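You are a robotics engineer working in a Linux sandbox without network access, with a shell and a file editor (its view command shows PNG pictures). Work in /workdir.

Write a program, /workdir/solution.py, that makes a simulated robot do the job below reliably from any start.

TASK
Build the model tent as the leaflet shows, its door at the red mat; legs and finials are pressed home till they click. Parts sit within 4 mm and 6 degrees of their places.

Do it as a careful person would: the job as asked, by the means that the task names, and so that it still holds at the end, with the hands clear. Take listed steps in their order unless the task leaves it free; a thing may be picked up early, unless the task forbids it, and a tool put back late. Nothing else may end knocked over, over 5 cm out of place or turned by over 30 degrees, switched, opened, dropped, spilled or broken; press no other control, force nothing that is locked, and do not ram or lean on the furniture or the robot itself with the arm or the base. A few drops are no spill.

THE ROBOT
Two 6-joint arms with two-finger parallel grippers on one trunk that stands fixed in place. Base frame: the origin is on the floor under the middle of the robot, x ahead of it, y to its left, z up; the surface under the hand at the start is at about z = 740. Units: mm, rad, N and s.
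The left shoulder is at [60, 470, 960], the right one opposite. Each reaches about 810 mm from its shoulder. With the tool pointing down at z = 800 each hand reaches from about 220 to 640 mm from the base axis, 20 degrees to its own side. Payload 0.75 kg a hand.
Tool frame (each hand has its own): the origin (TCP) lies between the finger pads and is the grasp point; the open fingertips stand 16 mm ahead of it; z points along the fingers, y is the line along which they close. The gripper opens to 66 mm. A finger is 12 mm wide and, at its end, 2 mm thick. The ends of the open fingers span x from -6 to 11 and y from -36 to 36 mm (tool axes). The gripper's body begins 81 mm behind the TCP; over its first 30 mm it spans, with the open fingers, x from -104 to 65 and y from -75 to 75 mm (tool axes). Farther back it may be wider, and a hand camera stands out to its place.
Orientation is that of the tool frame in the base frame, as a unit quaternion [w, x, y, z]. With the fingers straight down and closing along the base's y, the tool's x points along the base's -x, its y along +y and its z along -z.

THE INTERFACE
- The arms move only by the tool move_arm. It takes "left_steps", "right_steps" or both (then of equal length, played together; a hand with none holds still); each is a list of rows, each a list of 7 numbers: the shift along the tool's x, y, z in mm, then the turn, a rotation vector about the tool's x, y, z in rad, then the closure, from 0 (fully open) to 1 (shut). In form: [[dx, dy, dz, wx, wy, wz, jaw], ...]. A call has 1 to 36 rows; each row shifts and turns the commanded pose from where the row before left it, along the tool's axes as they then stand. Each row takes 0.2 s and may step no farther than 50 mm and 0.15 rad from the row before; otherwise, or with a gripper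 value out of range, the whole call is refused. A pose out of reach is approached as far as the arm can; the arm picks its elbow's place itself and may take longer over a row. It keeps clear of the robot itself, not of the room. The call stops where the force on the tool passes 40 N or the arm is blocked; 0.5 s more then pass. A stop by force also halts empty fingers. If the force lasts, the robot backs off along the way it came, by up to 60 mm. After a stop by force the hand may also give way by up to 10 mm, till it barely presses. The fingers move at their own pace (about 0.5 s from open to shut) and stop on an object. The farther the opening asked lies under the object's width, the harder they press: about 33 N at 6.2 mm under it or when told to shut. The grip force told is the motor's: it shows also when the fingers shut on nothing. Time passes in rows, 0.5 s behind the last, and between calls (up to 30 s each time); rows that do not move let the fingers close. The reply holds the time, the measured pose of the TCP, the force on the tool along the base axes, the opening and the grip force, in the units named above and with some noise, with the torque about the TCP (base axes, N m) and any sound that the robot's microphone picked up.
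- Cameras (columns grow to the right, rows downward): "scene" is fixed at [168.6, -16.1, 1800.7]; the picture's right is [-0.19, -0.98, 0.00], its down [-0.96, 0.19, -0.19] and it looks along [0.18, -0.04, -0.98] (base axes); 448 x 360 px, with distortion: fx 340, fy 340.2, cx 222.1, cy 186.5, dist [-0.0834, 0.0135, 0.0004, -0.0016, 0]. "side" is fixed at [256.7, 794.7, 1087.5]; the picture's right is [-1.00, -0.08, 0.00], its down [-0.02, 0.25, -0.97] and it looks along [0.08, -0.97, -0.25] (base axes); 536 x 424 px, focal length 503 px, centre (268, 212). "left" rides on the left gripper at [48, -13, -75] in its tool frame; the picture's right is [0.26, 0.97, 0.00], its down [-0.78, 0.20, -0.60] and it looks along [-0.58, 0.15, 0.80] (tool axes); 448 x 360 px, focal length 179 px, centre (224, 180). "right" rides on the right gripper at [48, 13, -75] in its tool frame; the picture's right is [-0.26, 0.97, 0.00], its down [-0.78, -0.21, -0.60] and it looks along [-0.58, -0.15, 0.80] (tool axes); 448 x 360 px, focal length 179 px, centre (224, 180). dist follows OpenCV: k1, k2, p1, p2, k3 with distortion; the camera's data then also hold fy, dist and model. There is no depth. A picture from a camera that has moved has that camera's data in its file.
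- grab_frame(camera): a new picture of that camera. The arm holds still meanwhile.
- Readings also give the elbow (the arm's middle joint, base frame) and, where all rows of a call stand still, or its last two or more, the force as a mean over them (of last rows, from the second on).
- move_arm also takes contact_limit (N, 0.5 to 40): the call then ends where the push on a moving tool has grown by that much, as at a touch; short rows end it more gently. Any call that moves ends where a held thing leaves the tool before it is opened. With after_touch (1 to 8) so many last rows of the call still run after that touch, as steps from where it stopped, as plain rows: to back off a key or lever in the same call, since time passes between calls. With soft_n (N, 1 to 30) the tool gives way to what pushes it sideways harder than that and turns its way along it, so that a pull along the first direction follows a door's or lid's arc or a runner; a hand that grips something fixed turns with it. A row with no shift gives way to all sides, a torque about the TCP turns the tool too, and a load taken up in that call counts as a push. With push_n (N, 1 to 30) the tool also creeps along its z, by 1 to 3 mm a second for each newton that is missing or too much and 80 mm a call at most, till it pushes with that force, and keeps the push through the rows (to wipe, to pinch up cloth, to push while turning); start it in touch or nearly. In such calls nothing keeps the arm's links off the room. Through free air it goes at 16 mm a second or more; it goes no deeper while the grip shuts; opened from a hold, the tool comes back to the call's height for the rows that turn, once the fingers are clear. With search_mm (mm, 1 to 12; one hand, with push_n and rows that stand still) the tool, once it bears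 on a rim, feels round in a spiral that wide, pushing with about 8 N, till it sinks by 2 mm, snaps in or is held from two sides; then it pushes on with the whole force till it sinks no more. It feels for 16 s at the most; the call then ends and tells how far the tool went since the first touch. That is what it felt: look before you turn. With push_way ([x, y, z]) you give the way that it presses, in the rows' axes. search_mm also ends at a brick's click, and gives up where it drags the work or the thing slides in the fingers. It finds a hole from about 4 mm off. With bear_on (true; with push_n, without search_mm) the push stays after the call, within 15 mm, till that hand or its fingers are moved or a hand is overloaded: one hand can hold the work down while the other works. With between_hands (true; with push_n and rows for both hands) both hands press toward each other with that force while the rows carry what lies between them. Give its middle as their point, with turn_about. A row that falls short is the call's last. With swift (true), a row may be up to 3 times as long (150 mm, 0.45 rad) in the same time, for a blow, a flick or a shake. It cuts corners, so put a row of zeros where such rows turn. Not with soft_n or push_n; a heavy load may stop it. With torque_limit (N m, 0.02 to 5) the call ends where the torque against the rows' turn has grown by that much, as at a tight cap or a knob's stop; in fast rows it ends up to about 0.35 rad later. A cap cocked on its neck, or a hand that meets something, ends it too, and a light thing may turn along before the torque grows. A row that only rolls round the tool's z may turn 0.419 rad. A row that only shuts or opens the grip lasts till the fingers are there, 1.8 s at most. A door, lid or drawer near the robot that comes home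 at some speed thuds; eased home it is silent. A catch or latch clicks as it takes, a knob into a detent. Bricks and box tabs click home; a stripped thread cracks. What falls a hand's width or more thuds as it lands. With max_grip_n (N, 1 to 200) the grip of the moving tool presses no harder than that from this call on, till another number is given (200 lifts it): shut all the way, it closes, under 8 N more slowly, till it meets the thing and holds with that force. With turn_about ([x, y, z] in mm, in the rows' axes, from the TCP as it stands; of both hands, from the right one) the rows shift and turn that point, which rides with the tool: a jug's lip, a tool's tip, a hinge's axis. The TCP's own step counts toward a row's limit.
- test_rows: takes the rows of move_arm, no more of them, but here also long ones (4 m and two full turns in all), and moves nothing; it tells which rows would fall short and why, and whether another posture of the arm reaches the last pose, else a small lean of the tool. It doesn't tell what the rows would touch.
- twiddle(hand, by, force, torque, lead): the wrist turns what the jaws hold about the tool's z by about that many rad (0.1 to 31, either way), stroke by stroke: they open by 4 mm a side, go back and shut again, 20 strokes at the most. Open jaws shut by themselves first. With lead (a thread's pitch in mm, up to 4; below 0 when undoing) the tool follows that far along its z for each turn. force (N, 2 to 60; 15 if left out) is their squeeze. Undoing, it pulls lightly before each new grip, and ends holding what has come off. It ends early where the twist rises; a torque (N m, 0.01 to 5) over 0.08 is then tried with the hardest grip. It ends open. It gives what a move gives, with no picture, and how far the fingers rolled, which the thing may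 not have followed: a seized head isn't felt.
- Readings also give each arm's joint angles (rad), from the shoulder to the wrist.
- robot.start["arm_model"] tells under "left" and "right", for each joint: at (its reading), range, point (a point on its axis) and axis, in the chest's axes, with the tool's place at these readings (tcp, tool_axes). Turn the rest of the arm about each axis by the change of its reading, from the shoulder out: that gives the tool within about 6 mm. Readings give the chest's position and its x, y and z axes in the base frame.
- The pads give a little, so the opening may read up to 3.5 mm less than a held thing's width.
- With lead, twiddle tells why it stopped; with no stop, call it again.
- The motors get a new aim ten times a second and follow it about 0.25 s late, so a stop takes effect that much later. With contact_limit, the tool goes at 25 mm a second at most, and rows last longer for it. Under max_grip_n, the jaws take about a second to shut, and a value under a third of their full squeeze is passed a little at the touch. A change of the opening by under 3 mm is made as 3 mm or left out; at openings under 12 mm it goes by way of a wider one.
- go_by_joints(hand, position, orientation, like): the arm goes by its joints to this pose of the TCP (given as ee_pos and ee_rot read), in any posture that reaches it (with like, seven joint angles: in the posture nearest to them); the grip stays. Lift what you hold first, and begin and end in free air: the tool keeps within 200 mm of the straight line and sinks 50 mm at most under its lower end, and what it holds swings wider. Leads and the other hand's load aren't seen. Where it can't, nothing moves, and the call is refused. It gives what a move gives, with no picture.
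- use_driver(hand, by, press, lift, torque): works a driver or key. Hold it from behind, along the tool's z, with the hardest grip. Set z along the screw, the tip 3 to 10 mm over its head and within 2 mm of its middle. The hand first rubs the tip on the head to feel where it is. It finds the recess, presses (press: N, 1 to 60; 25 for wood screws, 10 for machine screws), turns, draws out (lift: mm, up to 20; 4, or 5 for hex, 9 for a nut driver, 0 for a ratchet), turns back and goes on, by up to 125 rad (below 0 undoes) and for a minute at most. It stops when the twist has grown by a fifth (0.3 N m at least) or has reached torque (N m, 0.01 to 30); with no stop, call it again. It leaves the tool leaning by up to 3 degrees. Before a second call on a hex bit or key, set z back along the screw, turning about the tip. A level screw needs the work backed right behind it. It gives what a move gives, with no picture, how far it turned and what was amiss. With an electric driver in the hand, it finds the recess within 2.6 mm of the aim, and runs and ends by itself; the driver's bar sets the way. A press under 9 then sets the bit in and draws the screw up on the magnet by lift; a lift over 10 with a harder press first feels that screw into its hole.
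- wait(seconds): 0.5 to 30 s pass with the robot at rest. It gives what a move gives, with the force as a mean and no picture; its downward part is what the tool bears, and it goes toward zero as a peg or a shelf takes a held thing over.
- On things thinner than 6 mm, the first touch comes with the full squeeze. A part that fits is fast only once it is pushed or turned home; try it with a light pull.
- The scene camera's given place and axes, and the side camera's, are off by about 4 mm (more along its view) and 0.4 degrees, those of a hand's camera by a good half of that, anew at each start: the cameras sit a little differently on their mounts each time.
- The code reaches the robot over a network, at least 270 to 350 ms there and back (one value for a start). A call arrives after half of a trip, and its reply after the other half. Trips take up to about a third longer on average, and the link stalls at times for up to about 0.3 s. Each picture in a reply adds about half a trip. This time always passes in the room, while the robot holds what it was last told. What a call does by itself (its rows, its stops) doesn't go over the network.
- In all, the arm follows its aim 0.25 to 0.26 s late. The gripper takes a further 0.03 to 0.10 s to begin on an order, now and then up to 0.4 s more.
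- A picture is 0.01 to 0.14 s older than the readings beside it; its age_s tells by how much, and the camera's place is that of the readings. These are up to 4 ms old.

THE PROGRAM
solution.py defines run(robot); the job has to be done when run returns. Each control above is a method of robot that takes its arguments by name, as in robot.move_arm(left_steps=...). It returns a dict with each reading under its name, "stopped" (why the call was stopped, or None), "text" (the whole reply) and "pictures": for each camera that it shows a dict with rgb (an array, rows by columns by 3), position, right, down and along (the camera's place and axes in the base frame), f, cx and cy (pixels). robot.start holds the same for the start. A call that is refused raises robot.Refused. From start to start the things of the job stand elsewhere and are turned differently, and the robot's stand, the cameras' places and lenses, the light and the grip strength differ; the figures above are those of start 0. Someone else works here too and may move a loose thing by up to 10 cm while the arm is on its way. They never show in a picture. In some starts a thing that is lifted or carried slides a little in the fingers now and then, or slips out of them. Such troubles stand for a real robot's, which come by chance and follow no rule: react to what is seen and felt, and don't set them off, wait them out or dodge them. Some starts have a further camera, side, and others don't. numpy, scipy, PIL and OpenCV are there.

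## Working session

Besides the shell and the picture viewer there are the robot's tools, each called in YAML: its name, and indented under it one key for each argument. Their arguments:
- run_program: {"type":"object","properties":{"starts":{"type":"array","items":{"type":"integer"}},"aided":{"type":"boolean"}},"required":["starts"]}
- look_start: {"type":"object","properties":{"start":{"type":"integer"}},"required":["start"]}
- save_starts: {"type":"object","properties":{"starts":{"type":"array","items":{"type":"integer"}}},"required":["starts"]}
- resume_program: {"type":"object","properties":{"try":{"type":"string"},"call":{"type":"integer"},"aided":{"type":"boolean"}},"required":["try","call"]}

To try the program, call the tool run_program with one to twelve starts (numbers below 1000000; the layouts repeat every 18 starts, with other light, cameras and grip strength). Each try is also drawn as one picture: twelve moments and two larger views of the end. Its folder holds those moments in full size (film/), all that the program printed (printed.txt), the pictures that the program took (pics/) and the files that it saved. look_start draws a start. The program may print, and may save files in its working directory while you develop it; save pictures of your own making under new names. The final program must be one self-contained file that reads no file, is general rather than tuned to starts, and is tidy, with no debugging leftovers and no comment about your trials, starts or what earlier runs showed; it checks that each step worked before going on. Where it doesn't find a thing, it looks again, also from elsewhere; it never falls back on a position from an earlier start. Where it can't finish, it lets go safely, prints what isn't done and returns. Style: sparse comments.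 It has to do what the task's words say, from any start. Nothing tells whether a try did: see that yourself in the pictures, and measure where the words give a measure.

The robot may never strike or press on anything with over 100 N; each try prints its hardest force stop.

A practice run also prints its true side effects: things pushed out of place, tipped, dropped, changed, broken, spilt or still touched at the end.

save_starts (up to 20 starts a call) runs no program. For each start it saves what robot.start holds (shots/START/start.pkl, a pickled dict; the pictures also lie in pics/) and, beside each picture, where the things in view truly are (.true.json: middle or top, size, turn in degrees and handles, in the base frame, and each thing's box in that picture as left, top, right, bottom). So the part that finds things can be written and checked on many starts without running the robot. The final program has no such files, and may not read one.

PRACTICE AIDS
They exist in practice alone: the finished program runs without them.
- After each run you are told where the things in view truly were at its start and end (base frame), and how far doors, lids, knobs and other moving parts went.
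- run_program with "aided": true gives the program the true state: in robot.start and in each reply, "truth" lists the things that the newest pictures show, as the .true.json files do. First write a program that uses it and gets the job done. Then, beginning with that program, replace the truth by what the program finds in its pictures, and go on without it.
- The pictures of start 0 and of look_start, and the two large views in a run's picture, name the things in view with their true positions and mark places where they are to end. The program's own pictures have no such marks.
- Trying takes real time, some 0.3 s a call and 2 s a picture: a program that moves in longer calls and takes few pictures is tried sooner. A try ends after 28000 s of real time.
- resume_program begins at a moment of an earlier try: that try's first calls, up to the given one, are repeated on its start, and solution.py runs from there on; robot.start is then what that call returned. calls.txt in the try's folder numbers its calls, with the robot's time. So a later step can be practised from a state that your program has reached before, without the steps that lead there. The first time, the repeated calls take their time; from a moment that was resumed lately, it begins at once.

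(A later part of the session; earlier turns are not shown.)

run_program:
  starts: [36,37,38,39,41,42,44,53]
  aided: true

```text
start 36: the program ran to its end; ended at 1152 s after 473 calls; force stops 0; side effects: none; picture: runs/018_start36/film.png
truly, at the start (base frame, mm): model base middle [456.0, -87.0, 757.0], turned -32.0 degrees; end wall middle [490.0, -346.0, 791.0], turned -87.0 degrees; end wall middle [528.0, -344.0, 791.0], turned -87.0 degrees; door wall middle [566.0, -342.0, 791.0], turned -87.0 degrees; window wall middle [604.0, -340.0, 791.0], turned -87.0 degrees; gable frame middle [261.0, 208.0, 788.0], turned -5.0 degrees; gable frame middle [312.0, 203.0, 788.0], turned -5.0 degrees; ridge pole middle [352.0, -387.0, 746.0], turned -76.0 degrees; striped roof middle [519.0, 206.0, 778.0], turned 97.0 degrees; tent leg middle [253.0, -76.0, 800.0], turned -84.0 degrees; tent leg middle [258.0, -118.0, 800.0], turned -84.0 degrees; tent leg middle [263.0, -159.0, 800.0], turned -84.0 degrees; tent leg middle [268.0, -201.0, 800.0], turned -84.0 degrees; finial middle [290.0, -328.0, 748.0], turned 42.0 degrees; finial middle [222.0, -361.0, 748.0], turned -132.0 degrees; leg holder middle [260.0, -138.0, 753.0], turned -84.0 degrees
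truly, at the end (base frame, mm): model base middle [456.0, -87.0, 757.0], turned -32.0 degrees; end wall middle [380.0, -40.0, 796.0], turned 58.0 degrees; end wall middle [532.0, -134.0, 796.0], turned 58.0 degrees; door wall middle [425.0, -138.0, 796.0], turned -32.0 degrees; window wall middle [487.0, -36.0, 796.0], turned 148.0 degrees; gable frame middle [532.0, -135.0, 879.0], turned -32.0 degrees; gable frame middle [379.0, -40.0, 879.0], turned -32.0 degrees; ridge pole middle [456.0, -87.0, 896.0], turned -32.0 degrees; striped roof middle [455.0, -87.0, 883.0], turned 148.0 degrees; tent leg middle [564.0, -84.0, 805.0], turned -15.0 degrees; tent leg middle [411.0, 11.0, 805.0], turned 22.0 degrees; tent leg middle [501.0, -186.0, 805.0], turned 13.0 degrees; tent leg middle [348.0, -91.0, 805.0], turned -137.0 degrees; finial middle [379.0, -40.0, 919.0], turned -176.0 degrees; finial middle [532.0, -135.0, 919.0], turned -92.0 degrees; wall holder middle [546.0, -343.0, 752.0], turned -87.0 degrees
Setback: the finial has moved
calls 473 time 1151.8 real 1466 cpu 55

start 37: the program ran to its end; ended at 1319 s after 591 calls; force stops 0; side effects: none; picture: runs/018_start37/film.png
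truly, at the start (base frame, mm): model base middle [464.0, 64.0, 757.0], turned -92.0 degrees; end wall middle [471.0, -232.0, 791.0], turned -112.0 degrees; end wall middle [506.0, -246.0, 791.0], turned -112.0 degrees; door wall middle [541.0, -260.0, 791.0], turned -112.0 degrees; window wall middle [576.0, -275.0, 791.0], turned -112.0 degrees; gable frame middle [343.0, 331.0, 788.0], turned 21.0 degrees; gable frame middle [391.0, 350.0, 788.0], turned 21.0 degrees; ridge pole middle [489.0, -113.0, 746.0], turned 177.0 degrees; striped roof middle [538.0, 430.0, 778.0], turned -89.0 degrees; tent leg middle [312.0, 181.0, 800.0], turned -105.0 degrees; tent leg middle [301.0, 141.0, 800.0], turned -105.0 degrees; tent leg middle [290.0, 100.0, 800.0], turned -105.0 degrees; tent leg middle [279.0, 59.0, 800.0], turned -105.0 degrees; finial middle [278.0, -47.0, 748.0], turned -80.0 degrees; finial middle [296.0, -121.0, 748.0], turned -30.0 degrees; leg holder middle [295.0, 120.0, 753.0], turned -105.0 degrees
truly, at the end (base frame, mm): model base middle [463.0, 64.0, 757.0], turned -92.0 degrees; end wall middle [467.0, 154.0, 796.0], turned -2.0 degrees; end wall middle [460.0, -26.0, 796.0], turned 178.0 degrees; door wall middle [404.0, 67.0, 796.0], turned -92.0 degrees; window wall middle [523.0, 60.0, 796.0], turned -92.0 degrees; gable frame middle [467.0, 154.0, 879.0], turned 88.0 degrees; gable frame middle [460.0, -26.0, 879.0], turned 88.0 degrees; ridge pole middle [464.0, 64.0, 896.0], turned 88.0 degrees; striped roof middle [463.0, 65.0, 883.0], turned 88.0 degrees; tent leg middle [407.0, 156.0, 805.0], turned -150.0 degrees; tent leg middle [527.0, 152.0, 805.0], turned -179.0 degrees; tent leg middle [400.0, -24.0, 805.0], turned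 167.0 degrees; tent leg middle [520.0, -28.0, 805.0], turned 179.0 degrees; finial middle [467.0, 153.0, 919.0], turned 64.0 degrees; finial middle [460.0, -25.0, 919.0], turned -67.0 degrees; gable holder middle [367.0, 342.0, 751.0], turned -69.0 degrees
calls 591 time 1318.8 real 1603 cpu 67

start 38: the program ran to its end; ended at 1261 s after 524 calls; force stops 0; side effects: none; picture: runs/018_start38/film.png
truly, at the start (base frame, mm): model base middle [527.0, 40.0, 757.0], turned -77.0 degrees; end wall middle [486.0, -247.0, 791.0], turned -120.0 degrees; end wall middle [519.0, -266.0, 791.0], turned -120.0 degrees; door wall middle [551.0, -286.0, 791.0], turned -120.0 degrees; window wall middle [584.0, -305.0, 791.0], turned -120.0 degrees; gable frame middle [299.0, 237.0, 788.0], turned -13.0 degrees; gable frame middle [350.0, 225.0, 788.0], turned -13.0 degrees; ridge pole middle [326.0, -303.0, 746.0], turned 69.0 degrees; striped roof middle [584.0, 390.0, 778.0], turned 113.0 degrees; tent leg middle [276.0, 98.0, 800.0], turned -90.0 degrees; tent leg middle [276.0, 56.0, 800.0], turned -90.0 degrees; tent leg middle [276.0, 14.0, 800.0], turned -90.0 degrees; tent leg middle [276.0, -28.0, 800.0], turned -90.0 degrees; finial middle [384.0, -134.0, 748.0], turned -164.0 degrees; finial middle [274.0, -162.0, 748.0], turned 92.0 degrees; gable holder middle [325.0, 231.0, 751.0], turned -103.0 degrees
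truly, at the end (base frame, mm): model base middle [496.0, 58.0, 757.0], turned -90.0 degrees; end wall middle [496.0, 148.0, 796.0], turned 0.0 degrees; end wall middle [496.0, -32.0, 796.0], turned -180.0 degrees; door wall middle [437.0, 58.0, 796.0], turned -90.0 degrees; window wall middle [557.0, 57.0, 796.0], turned -90.0 degrees; gable frame middle [496.0, 148.0, 879.0], turned -90.0 degrees; gable frame middle [497.0, -32.0, 879.0], turned 90.0 degrees; ridge pole middle [497.0, 58.0, 896.0], turned -90.0 degrees; striped roof middle [498.0, 58.0, 883.0], turned 91.0 degrees; tent leg middle [436.0, 148.0, 805.0], turned -1.0 degrees; tent leg middle [437.0, -32.0, 805.0], turned -121.0 degrees; tent leg middle [556.0, 149.0, 805.0], turned -151.0 degrees; tent leg middle [557.0, -31.0, 805.0], turned 168.0 degrees; finial middle [496.0, 147.0, 919.0], turned -141.0 degrees; finial middle [497.0, -32.0, 919.0], turned 160.0 degrees; gable holder middle [323.0, 230.0, 751.0], turned -104.0 degrees
calls 524 time 1260.6 real 1591 cpu 61

start 39: the program ran to its end; ended at 1102 s after 448 calls; force stops 0; side effects: none; picture: runs/018_start39/film.png
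truly, at the start (base frame, mm): model base middle [498.0, 35.0, 757.0], turned 12.0 degrees; end wall middle [394.0, -285.0, 791.0], turned -114.0 degrees; end wall middle [429.0, -301.0, 791.0], turned -114.0 degrees; door wall middle [463.0, -317.0, 791.0], turned -114.0 degrees; window wall middle [498.0, -332.0, 791.0], turned -114.0 degrees; gable frame middle [314.0, 282.0, 788.0], turned 28.0 degrees; gable frame middle [360.0, 307.0, 788.0], turned 28.0 degrees; ridge pole middle [507.0, -109.0, 746.0], turned 179.0 degrees; striped roof middle [542.0, 338.0, 778.0], turned 83.0 degrees; tent leg middle [291.0, 155.0, 800.0], turned -88.0 degrees; tent leg middle [292.0, 113.0, 800.0], turned -88.0 degrees; tent leg middle [293.0, 71.0, 800.0], turned -88.0 degrees; tent leg middle [294.0, 29.0, 800.0], turned -88.0 degrees; finial middle [290.0, -101.0, 748.0], turned 146.0 degrees; finial middle [563.0, -167.0, 748.0], turned -130.0 degrees; leg holder middle [293.0, 92.0, 753.0], turned -88.0 degrees
truly, at the end (base frame, mm): model base middle [463.0, 95.0, 757.0], turned 11.0 degrees; end wall middle [375.0, 78.0, 796.0], turned -79.0 degrees; end wall middle [552.0, 111.0, 796.0], turned -79.0 degrees; door wall middle [476.0, 36.0, 796.0], turned -169.0 degrees; window wall middle [451.0, 154.0, 796.0], turned 11.0 degrees; gable frame middle [375.0, 78.0, 879.0], turned 11.0 degrees; gable frame middle [552.0, 112.0, 879.0], turned -169.0 degrees; ridge pole middle [464.0, 95.0, 896.0], turned -169.0 degrees; striped roof middle [551.0, 334.0, 778.0], turned 81.0 degrees; tent leg middle [363.0, 137.0, 805.0], turned -52.0 degrees; tent leg middle [386.0, 19.0, 805.0], turned 176.0 degrees; tent leg middle [540.0, 171.0, 805.0], turned -169.0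 degrees; tent leg middle [563.0, 53.0, 805.0], turned -137.0 degrees; finial middle [290.0, -101.0, 748.0], turned 146.0 degrees; finial middle [564.0, -168.0, 748.0], turned -54.0 degrees; wall holder middle [444.0, -308.0, 752.0], turned -114.0 degrees
Setback: the roof has left the fingers
dir/spy.py", line 94, in g
    try: return f(site,*a,**k)
                ~^^^^^^^^^^^^^
  File "/workdir/src/k_build.py", line 118, in recover
    raise RuntimeError('dropped')
RuntimeError: dropped

calls 448 time 1100.0 real 1353 cpu 52

start 41: the program ran to its end; ended at 1193 s after 487 calls; force stops 0; side effects: none; picture: runs/018_start41/film.png
truly, at the start (base frame, mm): model base middle [458.0, -125.0, 757.0], turned 173.0 degrees; end wall middle [495.0, -316.0, 791.0], turned -98.0 degrees; end wall middle [532.0, -321.0, 791.0], turned -98.0 degrees; door wall middle [570.0, -326.0, 791.0], turned -98.0 degrees; window wall middle [608.0, -331.0, 791.0], turned -98.0 degrees; gable frame middle [238.0, 181.0, 788.0], turned -6.0 degrees; gable frame middle [289.0, 175.0, 788.0], turned -6.0 degrees; ridge pole middle [306.0, -353.0, 746.0], turned 93.0 degrees; striped roof middle [485.0, 184.0, 778.0], turned -172.0 degrees; tent leg middle [276.0, -28.0, 800.0], turned -95.0 degrees; tent leg middle [272.0, -70.0, 800.0], turned -95.0 degrees; tent leg middle [269.0, -112.0, 800.0], turned -95.0 degrees; tent leg middle [265.0, -153.0, 800.0], turned -95.0 degrees; finial middle [407.0, -293.0, 748.0], turned 122.0 degrees; finial middle [377.0, -420.0, 748.0], turned 162.0 degrees; leg holder middle [270.0, -91.0, 753.0], turned -95.0 degrees
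truly, at the end (base frame, mm): model base middle [457.0, -125.0, 757.0], turned 174.0 degrees; end wall middle [547.0, -135.0, 796.0], turned 84.0 degrees; end wall middle [368.0, -115.0, 796.0], turned -96.0 degrees; door wall middle [464.0, -66.0, 796.0], turned 174.0 degrees; window wall middle [450.0, -185.0, 796.0], turned -6.0 degrees; gable frame middle [546.0, -135.0, 879.0], turned -6.0 degrees; gable frame middle [368.0, -115.0, 879.0], turned -6.0 degrees; ridge pole middle [456.0, -126.0, 896.0], turned 174.0 degrees; striped roof middle [457.0, -124.0, 883.0], turned -6.0 degrees; tent leg middle [553.0, -76.0, 805.0], turned -19.0 degrees; tent leg middle [540.0, -195.0, 805.0], turned 114.0 degrees; tent leg middle [374.0, -56.0, 805.0], turned 159.0 degrees; tent leg middle [361.0, -175.0, 805.0], turned -111.0 degrees; finial middle [546.0, -135.0, 919.0], turned -81.0 degrees; finial middle [367.0, -115.0, 919.0], turned 173.0 degrees; wall holder middle [551.0, -323.0, 752.0], turned -98.0 degrees
Setback: the roof does not reach its place in this grip
calls 487 time 1192.7 real 1456 cpu 62

start 42: the program ran to its end; ended at 1401 s after 647 calls; force stops 0; side effects: st finial0 is still touched; st roof is still touched; picture: runs/018_start42/film.png
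truly, at the start (base frame, mm): model base middle [515.0, 15.0, 757.0], turned 174.0 degrees; end wall middle [403.0, -209.0, 791.0], turned -75.0 degrees; end wall middle [439.0, -199.0, 791.0], turned -75.0 degrees; door wall middle [476.0, -189.0, 791.0], turned -75.0 degrees; window wall middle [513.0, -179.0, 791.0], turned -75.0 degrees; gable frame middle [302.0, 282.0, 788.0], turned -16.0 degrees; gable frame middle [352.0, 268.0, 788.0], turned -16.0 degrees; ridge pole middle [448.0, -339.0, 746.0], turned 164.0 degrees; striped roof middle [551.0, 277.0, 778.0], turned -95.0 degrees; tent leg middle [282.0, 2.0, 800.0], turned -87.0 degrees; tent leg middle [284.0, -40.0, 800.0], turned -87.0 degrees; tent leg middle [287.0, -81.0, 800.0], turned -87.0 degrees; tent leg middle [289.0, -123.0, 800.0], turned -87.0 degrees; finial middle [600.0, -168.0, 748.0], turned -73.0 degrees; finial middle [577.0, -261.0, 748.0], turned 122.0 degrees; leg holder middle [286.0, -60.0, 753.0], turned -87.0 degrees
truly, at the end (base frame, mm): model base middle [442.0, 54.0, 757.0], turned 146.0 degrees; end wall middle [367.0, 104.0, 796.0], turned -124.0 degrees; end wall middle [517.0, 4.0, 796.0], turned -124.0 degrees; door wall middle [474.0, 105.0, 796.0], turned -34.0 degrees; window wall middle [408.0, 5.0, 796.0], turned 146.0 degrees; gable frame middle [517.0, 4.0, 879.0], turned -34.0 degrees; gable frame middle [368.0, 104.0, 879.0], turned 146.0 degrees; ridge pole middle [443.0, 53.0, 896.0], turned 146.0 degrees; striped roof middle [443.0, 53.0, 883.0], turned -34.0 degrees; tent leg middle [550.0, 54.0, 805.0], turned 25.0 degrees; tent leg middle [483.0, -46.0, 805.0], turned -15.0 degrees; tent leg middle [401.0, 155.0, 805.0], turned -159.0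 degrees; tent leg middle [334.0, 55.0, 805.0], turned -162.0 degrees; finial middle [369.0, 104.0, 919.0], turned -153.0 degrees; finial middle [518.0, 3.0, 919.0], turned -111.0 degrees; leg holder middle [285.0, -60.0, 753.0], turned -86.0 degrees
Setback: the finial has moved
Setback: the finial has left the fingers
dir/spy.py", line 94, in g
    try: return f(site,*a,**k)
                ~^^^^^^^^^^^^^
  File "/workdir/src/k_build.py", line 118, in recover
    raise RuntimeError('dropped')
RuntimeError: dropped

calls 647 time 1399.4 real 1828 cpu 75

start 44: the program ran to its end; ended at 1379 s after 594 calls; force stops 0; side effects: none; picture: runs/018_start44/film.png
truly, at the start (base frame, mm): model base middle [583.0, -57.0, 757.0], turned -180.0 degrees; end wall middle [526.0, -345.0, 791.0], turned -99.0 degrees; end wall middle [563.0, -351.0, 791.0], turned -99.0 degrees; door wall middle [601.0, -357.0, 791.0], turned -99.0 degrees; window wall middle [638.0, -364.0, 791.0], turned -99.0 degrees; gable frame middle [332.0, 200.0, 788.0], turned -4.0 degrees; gable frame middle [384.0, 196.0, 788.0], turned -4.0 degrees; ridge pole middle [373.0, -481.0, 746.0], turned 65.0 degrees; striped roof middle [638.0, 257.0, 778.0], turned 97.0 degrees; tent leg middle [374.0, -62.0, 800.0], turned -72.0 degrees; tent leg middle [387.0, -102.0, 800.0], turned -72.0 degrees; tent leg middle [401.0, -142.0, 800.0], turned -72.0 degrees; tent leg middle [414.0, -182.0, 800.0], turned -72.0 degrees; finial middle [587.0, -233.0, 748.0], turned -162.0 degrees; finial middle [385.0, -307.0, 748.0], turned 26.0 degrees; gable holder middle [358.0, 198.0, 751.0], turned -94.0 degrees
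truly, at the end (base frame, mm): model base middle [521.0, -21.0, 757.0], turned 117.0 degrees; end wall middle [560.0, -102.0, 796.0], turned -153.0 degrees; end wall middle [480.0, 59.0, 796.0], turned -154.0 degrees; door wall middle [575.0, 4.0, 796.0], turned -63.0 degrees; window wall middle [468.0, -49.0, 796.0], turned -63.0 degrees; gable frame middle [561.0, -101.0, 879.0], turned -63.0 degrees; gable frame middle [480.0, 60.0, 879.0], turned -63.0 degrees; ridge pole middle [521.0, -20.0, 896.0], turned -63.0 degrees; striped roof middle [521.0, -20.0, 883.0], turned 117.0 degrees; tent leg middle [615.0, -75.0, 805.0], turned -6.0 degrees; tent leg middle [534.0, 86.0, 805.0], turned -18.0 degrees; tent leg middle [427.0, 32.0, 805.0], turned 22.0 degrees; tent leg middle [508.0, -129.0, 805.0], turned -171.0 degrees; finial middle [480.0, 60.0, 919.0], turned -174.0 degrees; finial middle [561.0, -101.0, 919.0], turned -73.0 degrees; gable holder middle [358.0, 196.0, 751.0], turned -94.0 degrees
Setback: the finial has moved
calls 594 time 1379.2 real 1675 cpu 65

start 53: the program ran to its end; ended at 1824 s after 709 calls; force stops 0; side effects: none; picture: runs/018_start53/film.png
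truly, at the start (base frame, mm): model base middle [593.0, 81.0, 757.0], turned 103.0 degrees; end wall middle [567.0, -237.0, 791.0], turned -99.0 degrees; end wall middle [604.0, -243.0, 791.0], turned -99.0 degrees; door wall middle [642.0, -249.0, 791.0], turned -99.0 degrees; window wall middle [679.0, -255.0, 791.0], turned -99.0 degrees; gable frame middle [385.0, 356.0, 788.0], turned 15.0 degrees; gable frame middle [436.0, 370.0, 788.0], turned 15.0 degrees; ridge pole middle [487.0, -331.0, 746.0], turned 93.0 degrees; striped roof middle [611.0, 385.0, 778.0], turned -83.0 degrees; tent leg middle [364.0, 122.0, 800.0], turned -76.0 degrees; tent leg middle [374.0, 81.0, 800.0], turned -76.0 degrees; tent leg middle [383.0, 40.0, 800.0], turned -76.0 degrees; tent leg middle [393.0, -1.0, 800.0], turned -76.0 degrees; finial middle [367.0, -191.0, 748.0], turned -48.0 degrees; finial middle [323.0, -246.0, 748.0], turned 88.0 degrees; gable holder middle [411.0, 363.0, 751.0], turned -75.0 degrees
truly, at the end (base frame, mm): model base middle [528.0, 126.0, 757.0], turned 92.0 degrees; end wall middle [524.0, 216.0, 796.0], turned 2.0 degrees; end wall middle [531.0, 36.0, 796.0], turned 2.0 degrees; door wall middle [588.0, 128.0, 796.0], turned -88.0 degrees; window wall middle [468.0, 124.0, 796.0], turned -88.0 degrees; gable frame middle [525.0, 216.0, 879.0], turned -88.0 degrees; gable frame middle [531.0, 36.0, 879.0], turned 92.0 degrees; ridge pole middle [528.0, 126.0, 896.0], turned 92.0 degrees; striped roof middle [529.0, 126.0, 883.0], turned -88.0 degrees; tent leg middle [591.0, 38.0, 805.0], turned 2.0 degrees; tent leg middle [471.0, 34.0, 805.0], turned 14.0 degrees; tent leg middle [585.0, 218.0, 805.0], turned -15.0 degrees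; tent leg middle [465.0, 214.0, 805.0], turned 49.0 degrees; finial middle [143.0, -81.0, 54.0], turned 151.0 degrees; finial middle [323.0, -246.0, 748.0], turned 88.0 degrees; gable holder middle [411.0, 363.0, 751.0], turned -75.0 degrees
Setback: the finial is not where it was
Setback: the fingers closed to 0 mm on the finial
Setback: the fingers closed to 0 mm on the finial
Setback: the fingers closed to 0 mm on the finial
Setback: the fingers closed to 0 mm on the finial
Setback: the fingers closed to 0 mm on the finial
Setback: the fingers closed to 0 mm on the finial
Setback: the fingers closed to 0 mm on the finial
Setback: the fingers closed to 0 mm on the finial
Setback: the fingers closed to 0 mm on the finial
Setback: the fingers closed to 0 mm on the finial
Setback: the fingers closed to 0 mm on the finial
calls 709 time 1824.1 real 2180 cpu 157
```

```bash
cd /workdir; wc -l src/*.py; cat solution.py; cat spy.py; ls runs | tail -20
```

```text
   99 src/a_geo.py
  155 src/b_shapes.py
   90 src/c_kin.py
  303 src/d_view.py
  190 src/e_world.py
  182 src/f_arm.py
   76 src/g_kit.py
  220 src/h_site.py
  162 src/i_plan.py
  220 src/j_hand.py
  139 src/k_build.py
 1836 total
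import sys; sys.path.insert(0,'/workdir')
import spy, k_build as M
def run(robot): spy.run(robot,M,lambda r: M.Builder(r).build())
"""Development logging: wraps the builder, compares with the truth, keeps snapshots."""
import sys,time,pickle,io,os,traceback,functools
sys.path.insert(0,'/workdir/src'); sys.path.insert(0,'/workdir')
import numpy as np
np.set_printoptions(precision=1,suppress=True,linewidth=220)
NM={'model base':'base','tent leg':'leg','striped roof':'roof'}
class Tap:
    def __init__(s,robot): s.r=robot; s.start=robot.start; s.Refused=robot.Refused; s.n=0; s.last=robot.start; s.truth=robot.start.get('truth',[]); s.time=0; s.pics={}; s.fake=getattr(type(robot),'fake',0)
    def __getattr__(s,name):
        def call(**kw):
            s.n+=1; r=getattr(s.r,name)(**kw); s.last=r; s.time=r.get('time_s',s.time)
            s.pics.update(r.get('pictures') or {})
            if r.get('truth'): s.truth=r['truth']
            return r
        return call
def dump(obj,path,M):
    class P(pickle.Pickler):
        def persistent_id(s,o):
            if isinstance(o,Tap): return 'robot'
            if isinstance(o,M.Shape): return [k for k,v in M.SHAPES.items() if v is o][0]
    b=io.BytesIO(); P(b).dump(obj); return b.getvalue()
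def load(b,M,tap=None):
    class U(pickle.Unpickler):
        def persistent_load(s,k): return tap if k=='robot' else M.SHAPES[k]
    return U(io.BytesIO(b)).load()
def run(robot,M,main,resume=None):
    tap=Tap(robot); out=open('log.txt','w'); snaps=open('snaps.pkl','wb'); moves=[]; t0=time.time(); c0=time.process_time()
    def say(*a): print(f'{tap.n:4d}',*a,file=out,flush=True)
    M.say=say
    tap.say=say
    def true_of(b):
        c=M.apply(b.T,b.shape.middle); L=[t for t in tap.truth if NM.get(t['name'],t['name'])==b.kind]
        return min(L,key=lambda t:M.norm(np.array(t['centre'])-c)) if L else None
    def err(b):
        t=true_of(b)
        if not t: return ''
        if b.kind=='base': return f"base{M.apply(b.T,[0,0,17])-t['centre']}{M.wrap(M.yaw_of(b.T)/M.DEG-t['yaw'],360):.1f}"
        return f"{b.kind}{M.apply(b.T,b.shape.middle)-t['centre']}t{np.degrees(np.arccos(min(b.T[2,2],1))):.0f}/{t['tilt']}"
    def inbase(b,site):
        t,tb=true_of(b),true_of(site.base)
        if not(t and tb): return ''
        a=M.yaw_of(site.base.T); B=M.flat(*tb['centre'][:2],740,a)
        return f"true-in-base{M.apply(M.inv(B),t['centre'])} est{M.apply(M.inv(site.base.T)@b.T,b.shape.middle)} yaw{M.wrap(t['yaw']-tb['yaw'],180):.0f} tilt{t['tilt']} foot{t['foot_top_z'][0]-740:.0f}"
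    ob=M.World.observe
    def observe(w,view):
        before=dump((w,view.camera),None,M); ob(w,view)
        if getattr(tap,'fake',0): return
        pickle.dump((tap.n,before,dump((w,view.camera),None,M),[tap.pics[getattr(view.camera.parent,'side','scene')]],tap.truth),snaps); snaps.flush()
    M.World.observe=observe
    lk=M.Site.look
    def look(site,*arms):
        vs=lk(site,*arms); s=''; base=getattr(site,'base',None)
        focus=getattr(site,'_focus',None)
        if focus is not None and focus.shape: s=inbase(focus,site) if focus is not base and M.norm((focus.T-base.T)[:2,3])<150 else err(focus)
        say('  look',*[getattr(v.camera.parent,'side','scene')[0]+':'+' '.join(f'{b.kind[:4]}{n}/{x*100:.0f}' for b,(n,x) in v.found.items() if b is focus or b is base or (focus is not None and b is focus.parent) or (x<.35 and n>25)) for v in vs],'|',s)
        return vs
    M.Site.look=look
    we=M.World.weigh
    def weigh(w,views,body,guesses):
        T=body.T; r=we(w,views,body,guesses)
        if r: say('  WEIGH',body.kind,'moved',M.apply(body.T,body.shape.middle)-M.apply(T,body.shape.middle),'turn',M.rotvec(body.T[:3,:3]@T[:3,:3].T)/M.DEG,err(body))
        return r
    M.World.weigh=weigh
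    sd=M.Arm.send
    def send(arm,aims):
        try: sd(arm,aims)
        finally:
            r=tap.last; t=r['text']; qa=M.joints_for(arm.side,aims[-1])[0]
            moves.append((tap.n,arm.side,qa,arm.q,r[arm.side+'_contact_force'],r[arm.side+'_torque'],arm.held and arm.held.kind,arm.stopped,t))
            extra=[l for l in t.split('\n') if l.strip() and not l.startswith(('left_','right_','time_s','chest')) and 'joints allow' not in l]
            if arm.stopped or any(k in t.lower() for k in('heard','left the','slip')): say('  !',r['stopped'],' / '.join(extra)[:300])
    M.Arm.send=send
    ln=M.Arm.line
    def line(arm,*c,**k):
        T=c[-1]; d=T[:3,3]-arm.T[:3,3]; ln(arm,*c,**k); say('  line',d,'miss',arm.T[:3,3]-T[:3,3],'rot',M.rotvec(arm.T[:3,:3]@T[:3,:3].T)/M.DEG,'F',arm.force.round(),'o',arm.opening)
    M.Arm.line=line
    pu=M.Arm.push
    def push(arm,T,p,f,*a,**k):
        pu(arm,T,p,f,*a,**k); say('  push',f[2],'at',arm.T[:3,3]-T[:3,3],'rot',M.rotvec(arm.T[:3,:3]@T[:3,:3].T)/M.DEG,'F',arm.force.round())
    M.Arm.push=push
    def traced(cls,name):
        f=getattr(cls,name)
        def g(site,*a,**k):
            d=[]
            for x in a:
                if isinstance(x,M.Arm): d.append(x.side)
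                elif isinstance(x,M.Frame):
                    d.append(x.kind)
                    if name in('pick','haul','find'): site._focus=x
                elif isinstance(x,np.ndarray) and x.shape==(4,4): d.append(f'{x[:3,3].round()} tilt{np.degrees(np.arccos(np.clip(-x[2,2],-1,1))):.0f}')
                elif isinstance(x,M.Pull): d.append(f'{x.arm.side} {(x.poses[-1]-x.poses[0])[:2,3]} turn {M.wrap(M.yaw_of(x.poses[-1])-M.yaw_of(x.poses[0]))/M.DEG:.0f} grip {x.grip[:3,3]}')
                elif isinstance(x,tuple) and hasattr(x,'T'): d.append(f'{x.T[:3,3].round()}')
            say(name.upper(),*d,f't={tap.time:.0f} real={time.time()-t0:.0f} cpu={time.process_time()-c0:.0f}')
            try: return f(site,*a,**k)
            except M.Setback as e:
                if not hasattr(e,'told'): say('SETBACK in',name,e); e.told=1
                raise
        setattr(cls,name,g)
    for name in('pick','seat','swing','haul','hand_over','lay_down','recover','find','press_top','review','begin','put_back'):
        if hasattr(M.Builder,name): traced(M.Builder,name)
    ad=M.Builder.advance
    def advance(site):
        if not getattr(tap,'fake',0): open(f'state_{tap.n}.pkl','wb').write(dump(site,None,M))
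        say('STATE')
        try: return ad(site)
        except M.Setback as e:
            if not hasattr(e,'told'): say('SETBACK',e)
            raise
    M.Builder.advance=advance
    try:
        if resume:
            tap.n=resume[1]; site=load(open(f'/workdir/runs/{resume[0]}/state_{resume[1]}.pkl','rb').read(),M,tap); site.build()
        else: main(tap)
    except Exception: s=traceback.format_exc(); say(s); print(s[-200:])
    finally:
        pickle.dump(moves,open('moves.pkl','wb')); print('calls',tap.n,'time',tap.time,'real',round(time.time()-t0),'cpu',round(time.process_time()-c0))
013_start13
014_start13
015_start13
015_start14
016_start36
016_start37
016_start40
016_start41
016_start44
016_start47
017_start36
017_start37
018_start36
018_start37
018_start38
018_start39
018_start41
018_start42
018_start44
018_start53
```

```bash
cd /workdir; cat src/k_build.py; cat src/j_hand.py
```

```text
from j_hand import *
# ---------------------------------------------------------------- the job


class Builder(Handler):
    def __init__(self, robot):
        super().__init__(robot)
        self.filled, self.homes, self.hauled, self.doubted = {}, {}, {}, set()
        self.base, self.slot = None, None

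    def open_slots(self, steps=1):
        left = [[slot for slot in step if slot not in self.filled] for step in STEPS]
        return sum([slots for slots in left if slots][:steps], [])

    def loose(self, name):
        return [body for body in self.world.bodies() if body.kind == name and body not in self.filled.values()]

    def suppliers(self, name):
        """The arms that can come by a part of this kind, if need be from the other hand."""
        kind = KINDS[name]
        sides = [side for side in SHOULDER if kind.faces or name == 'finial'
                 or any(spare(side, part.T @ kind.usual).max() > 8 for part in self.loose(name))]
        return sides or list(SHOULDER)

    def bring_near(self, demand):
        """Draws the base or a holder nearer if grips have less room than that, and tells whether it did."""
        slots = self.open_slots(len(STEPS))
        handles = [(RAIL, slot.T @ pose(EAST * k * (KINDS[slot.kind].keys[1, 0] - 20)), ())
                   for slot in slots if slot.kind in WALLS for k in (-1, 0, 1)]
        handles = handles or [(KINDS[part.kind], part.local, [part]) for part in self.filled.values()
                              if part.kind not in WALLS]
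        needs = [(slot.T @ KINDS[slot.kind].usual, self.suppliers(slot.kind)) for slot in slots]
        jobs = [(self.base, needs, handles, 400)]
        for holder in self.stands():
            parts = holder.family()[1:]
            if demand > 8 and holder is not self.base and any(part.kind == slots[0].kind for part in parts):
                jobs.append((holder, [(part.local @ KINDS[part.kind].usual, SHOULDER) for part in parts],
                             [(KINDS[part.kind], part.local, [part]) for part in parts], 40))
        for stand, needs, handles, limit in jobs:
            if ease(stand.T[None], needs)[1][0] < demand:
                pull = self.hauling(stand, needs, handles, min(limit - self.hauled.get(stand, 0), 220))
                if pull:
                    self.haul(stand, pull)
                    self.hauled[stand] = self.hauled.get(stand, 0) + max(norm((pull.poses[-1] - pull.poses[0])[:3, 3]), 30)
                    return True
        return False

    def make_room(self):
        """Moves a part away that the growing tent would block, and tells whether it did."""
        for part in self.stands():
            slot = next((slot for slot in self.open_slots(len(STEPS)) if slot.kind == part.kind), None)
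            if part.kind in ('finial', 'ridge pole') and not any(
                    np.isfinite(costs).any() for *_, costs in self.offers([part], self.tent()[:2 + 2 * (part.kind == 'finial')])):
                plan = self.plan(slot, list(self.offers([part])), rest=True)
                if np.isfinite(plan.cost):
                    self.pick(plan.arm, part, plan.grip)
                    plan = self.plan(slot, list(self.offers([part])), rest=True)
                    self.lay_down(part.parent, plan.onward.T if plan.onward else self.homes[part][1])
                    return True
        return False

    def begin(self):
        """Picks up the part for the hardest of the open places."""
        if self.bring_near(8) or self.make_room():
            return
        slots = self.open_slots()
        parts = [part for name in {slot.kind for slot in slots} for part in self.loose(name)]
        if any(part.parent is self.base for part in parts):
            slots, parts = [self.slot], [part for part in parts if part.parent is self.base]
        offers = {name: list(self.offers([part for part in parts if part.kind == name]))
                  for name in {slot.kind for slot in slots}}
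        plans = {slot: self.plan(slot, offers[slot.kind]) for slot in slots}
        feasible = [slot for slot in slots if np.isfinite(plans[slot].cost)]
        if feasible != slots and self.bring_near(40):
            return
        if not feasible:
            raise Setback(f'no grip serves for the {slots[0].kind}')
        self.slot = max(feasible, key=lambda slot: plans[slot].cost)
        self.pick(*plans[self.slot][1:4])

    def put_back(self, arm):
        stand, local = self.homes[arm.held]
        if stand:
            self.seat(arm, stand, local)
        else:
            self.lay_down(arm, local)

    def support(self, slot):
        """A place on the base; a finial goes where its pin has come to stand."""
        pins = [apply(part.local, UP * 64) for part in self.filled.values() if part.kind == 'gable frame']
        if slot.kind != 'finial':
            return slot.T
        return flat(*min(pins, key=lambda pin: abs(pin[0] - slot.x))[:2], slot.z)

    def advance(self):
        """Does the next thing: makes room, picks a part, passes it on, lays it down or seats it."""
        arm = next((arm for arm in self.arms if arm.held), None)
        if arm is None:
            return self.begin()
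        part = arm.held
        plan = self.plan(self.slot, list(self.offers([part])))
        if not np.isfinite(plan.cost):
            self.put_back(arm)
            raise Setback(f'the {part.kind} does not reach its place in this grip')
        if isinstance(plan.onward, Passing):
            self.hand_over(arm, plan.onward)
        elif isinstance(plan.onward, Resting):
            self.lay_down(arm, plan.onward.T)
        elif self.seat(arm, self.base, self.support(self.slot)):
            self.filled[self.slot] = part
        else:
            raise Moved(f'the {part.kind} does not sit right')

    def recover(self, thorough):
        for arm in self.arms:
            if arm.held and arm.opening < 1.3:
                self.look(arm), self.look(self.other(arm)), self.look()
                raise RuntimeError('dropped')
            if not arm.held and arm.jaw > 0.99:
                arm.open_to(arm.opening + 16)
            if self.relief(margin=8).clearance(arm.T, self.outline_of(arm)) < 6:
                self.rise(arm)
        if thorough:
            self.review()

    def build(self):
        if self.base is None:
            self.survey()
            self.base, = self.loose('base')
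        patience = 12
        while self.open_slots() and patience > 0:
            try:
                self.advance()
            except Setback as setback:
                print('Setback:', setback)
                patience -= 0.3 if isinstance(setback, Moved) else 1
                self.recover(not isinstance(setback, Moved))
        for arm in self.arms:
            self.park(arm)
from i_plan import *
# ---------------------------------------------------------------- handling

# Shifts in mm and turns in degrees that are tried, one after another, on a part that doesn't go in.
NUDGES = [(0, 0, 0), (0, 0, 0), (1.3, 0, 0), (-1.3, 0, 0), (0, 1.3, 0), (0, -1.3, 0), (0, 0, 1.2), (0, 0, -1.2)]


class Moved(Setback):
    """A thing has turned up elsewhere, so that the plan no longer holds."""


class Handler(Planner):
    def confirm(self, body, views):
        """Calls for a fresh look at the table, once, if the pictures don't show a body where it should be."""
        if self.missing(body, views) and body not in self.doubted:
            self.doubted.add(body)
            raise Setback(f'the {body.kind} is not where it was')

    def grasp(self, arm, body, kind, grip):
        """Closes the fingers on a body, correcting the way by sight."""
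        in_air = body.parent in self.arms

        def goal(back):
            return body.T @ grip @ pose(-UP * back) if in_air else shifted(body.T @ grip, UP * back)

        def check():
            views = self.look(arm)
            if body.parent is None and not kind.faces:
                self.track(body, views[0], 24)
            self.confirm(body if in_air or body.parent is None else body.parent, views)
            off = untwist(inv(planned) @ goal(0))
            if norm(off[:3]) > 25 or norm(off[3:]) > 20 * DEG or spare(arm.side, goal(0)) < 2:
                raise Moved(f'the {body.kind} has moved')

        planned, arm.jaw = goal(0), 1 - kind.gap / WIDE_OPEN
        self.swing(arm, self.gate(arm, goal(55 if in_air else 45)))
        check()
        for back, enough in ((40, 6), (22, 2.5), (0, 1.3)):
            for attempt in range(3):
                miss = apply(inv(goal(back)) @ arm.T, PINCH) - PINCH
                if norm(miss * [0.7, 1, 0.5]) < enough:
                    break
                arm.line(goal(back))
                if arm.stopped:
                    arm.shunned.append(planned)
                    raise Setback('the hand met something')
                if attempt == 0:
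                    check()
        arm.open_to(0)
        if not max(kind.width - 3.2, 1.3) < arm.opening < kind.width + 2:
            arm.shunned.append(planned)
            raise Setback(f'the fingers closed to {arm.opening:.0f} mm on the {body.kind}')
        self.doubted.clear()

    def attach(self, arm, part):
        """Closed fingers centre a part and turn it parallel to their pads."""
        local = inv(arm.T) @ part.T
        normal, axis = local[:3, 1] * np.sign(local[1, 1]), local[:3, 2]
        across = np.cross(NORTH, axis)
        turn = np.cross(normal, NORTH) if KINDS[part.kind].faces else across / norm(across) * np.arcsin(axis[1])
        local = pose(PINCH, rot(turn)) @ pose(-PINCH) @ local
        local[1, 3] = 0
        part.reset(arm, arm.T @ local, spread(0, 0))
        part.loosen(self.play(part))
        arm.held = part

    def let_go(self, arm, guess):
        part, arm.held = arm.held, None
        part.reset(*guess)
        arm.open_to(KINDS[part.kind].gap)

    def pick(self, arm, part, grip):
        stand = part.parent
        self.park(self.other(arm))
        self.grasp(arm, part, KINDS[part.kind], grip)
        self.homes.setdefault(part, (stand, part.local))
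        self.attach(arm, part)
        if stand:
            stand.loosen(stand.level((1, 1, 0), (0, 0, 0.5)))
        arm.line(shifted(arm.T, UP * 35))
        self.look(arm)

    def hand_over(self, giver, passing):
        part, taker = giver.held, self.other(giver)
        self.park(taker)
        self.swing(giver, passing.T @ inv(part.local))
        self.grasp(taker, part, KINDS[part.kind], passing.grip)
        self.attach(taker, part)
        giver.held = None
        giver.open_to(KINDS[part.kind].gap)
        giver.line(giver.T @ BACKED)
        self.park(giver)
        self.look(taker)

    def lay_down(self, arm, T):
        part = arm.held
        self.park(self.other(arm))
        self.swing(arm, self.gate(arm, shifted(T @ inv(part.local), UP * 30)))
        self.look(arm)
        arm.line(T @ inv(part.local), speed=4, free=False)
        self.let_go(arm, self.on_table(part, T, 3))
        self.rise(arm)
        self.look(arm)

    def haul(self, stand, pull):
        arm = pull.arm
        self.park(self.other(arm))
        self.grasp(arm, stand, pull.kind, pull.grip)
        grip = inv(stand.T) @ arm.T
        arm.line(*(pull.poses[1:] @ grip), speed=4, free=False)
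        arm.ease_off()
        T = arm.T @ inv(grip)
        stand.reset(*self.on_table(stand, flat(*T[:2, 3], TABLE, yaw_of(T)), 6))
        arm.open_to(pull.kind.gap)
        self.rise(arm)
        self.track(stand, self.look(arm)[0], 60)

    def seat(self, arm, stand, slot):
        """Sets the held part into its place on a stand, with the other hand's camera looking on."""
        part, watcher = arm.held, self.other(arm)
        kind = KINDS[part.kind]
        places = slot @ kind.turns
        costs = rate(arm, kind, stand.T @ places @ inv(part.local), self.relief(), kind.entry + 14, 0)
        place = nudged = places[costs.argmin()]

        def goal(height):
            return shifted(stand.T @ nudged @ inv(part.local), UP * height)

        def check():
            self.confirm(stand, self.look(watcher, arm))
            if norm((goal(0) - arm.T)[:2, 3]) > 60 or spare(arm.side, goal(kind.entry + 5)) < 0:
                raise Moved(f'the {stand.kind} has moved')

        self.park(watcher)
        self.swing(arm, self.gate(arm, goal(kind.entry + 20)))
        self.watch(watcher, apply(stand.T @ place, kind.keys.mean(0) + UP * 15), [goal(kind.entry + 14), goal(0)])
        arm.heard = watcher.heard = ''
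        for x, y, yaw in NUDGES:
            nudged = place @ flat(x, y, 0, yaw * DEG)
            self.line_up(arm, goal, check)
            if self.lower(arm, goal):
                break
            if arm.stopped:
                raise Setback(f'the {part.kind} met something hard')
            arm.line(goal(kind.entry + 14))
            part.loosen(self.play(part))
            stand.loosen(stand.level((0.5, 0.5, 0), (0, 0, 0.2)))
        else:
            raise Setback(f'the {part.kind} does not go in')
        clicks = kind.top and stand is self.base
        clicked = self.press(arm, goal(0), stand.T @ place, (11, 14, 17, 20) if clicks else (4,))
        T = goal(0)
        self.let_go(arm, (stand, stand.T @ place, spread((0.7, 0.7, 1), 0.7)))
        stand.loosen(stand.level((0.7, 0.7, 0), (0, 0, 0.3)))
        self.rise(arm)
        self.world.weigh(self.look(watcher, arm), part, [(stand, part.T, spread(3, 4))])
        self.doubted.clear()
        upright = norm(apply(part.local, kind.keys) - apply(place, kind.keys)).max() < 3.5 and part.local[2, 2] > 0.996
        if clicks and not clicked and upright:
            clicked = self.press_top(arm, part, T[:3, :3])
        return clicked if clicks else upright

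    def line_up(self, arm, goal, check):
        """Brings the held part over its place, in short steps that sink, since the joints stick least that way."""
        part = arm.held
        kind = KINDS[part.kind]
        check()
        if norm((goal(0) - arm.T)[:2, 3]) > 20:
            self.swing(arm, self.gate(arm, goal(kind.entry + 20)))
            check()
        for step, height in enumerate((14, 10, 6, 3, 12, 7, 3)):
            arm.line(goal(kind.entry + height), speed=4)
            if step in (0, 4):
                check()
            miss = apply(part.T, kind.keys) - apply(goal(0) @ part.local, kind.keys)
            if step and norm(miss[:, :2]).max() < (0.8 if height > 3 else 1.2):
                break

    @staticmethod
    def lower(arm, goal):
        """Lets the held part down in stages, and tells whether it went in."""
        entry = KINDS[arm.held.kind].entry
        for height in np.linspace(entry - 5, 0, int(entry / 7) + 1):
            arm.line(goal(height), speed=3, free=False)
            if arm.stopped or (arm.T - goal(height))[2, 3] > (4.5 if height else 6):
                return False
        return True

    def press(self, arm, T, place, forces):
        """Presses down harder and harder until there is a click or the fingers slide, then eases off."""
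        for force in forces:
            if self.clicked() or arm.stopped or (T - arm.T)[2, 3] > 3:
                break
            arm.push(T, place[:3, 3], -UP * force)
        arm.ease_off()
        return self.clicked()

    def clicked(self):
        return any('snap' in arm.heard for arm in self.arms)

    def press_top(self, arm, part, R):
        """Presses a part home with the shut fingertips, where it would slide between them."""
        tip = np.array([3.2 - np.clip(15 * R[2, 0], -4.5, 4.5), 0, 15.2])

        def goal(height):
            return pose(apply(part.T, UP * KINDS[part.kind].top) + UP * height, R) @ pose(-tip)

        for _ in range(3):
            arm.line(goal(16))
            arm.open_to(0)
            for height in (11, 7, 3):
                self.look(self.other(arm), arm)
                arm.line(goal(height), speed=4)
            arm.line(goal(0), speed=3, free=False)
            clicked = self.press(arm, goal(0), part.T, (14, 20, 26, 32))
            arm.line(goal(16))
            if clicked:
                break
        arm.open_to(KINDS[part.kind].gap)
        return clicked
```

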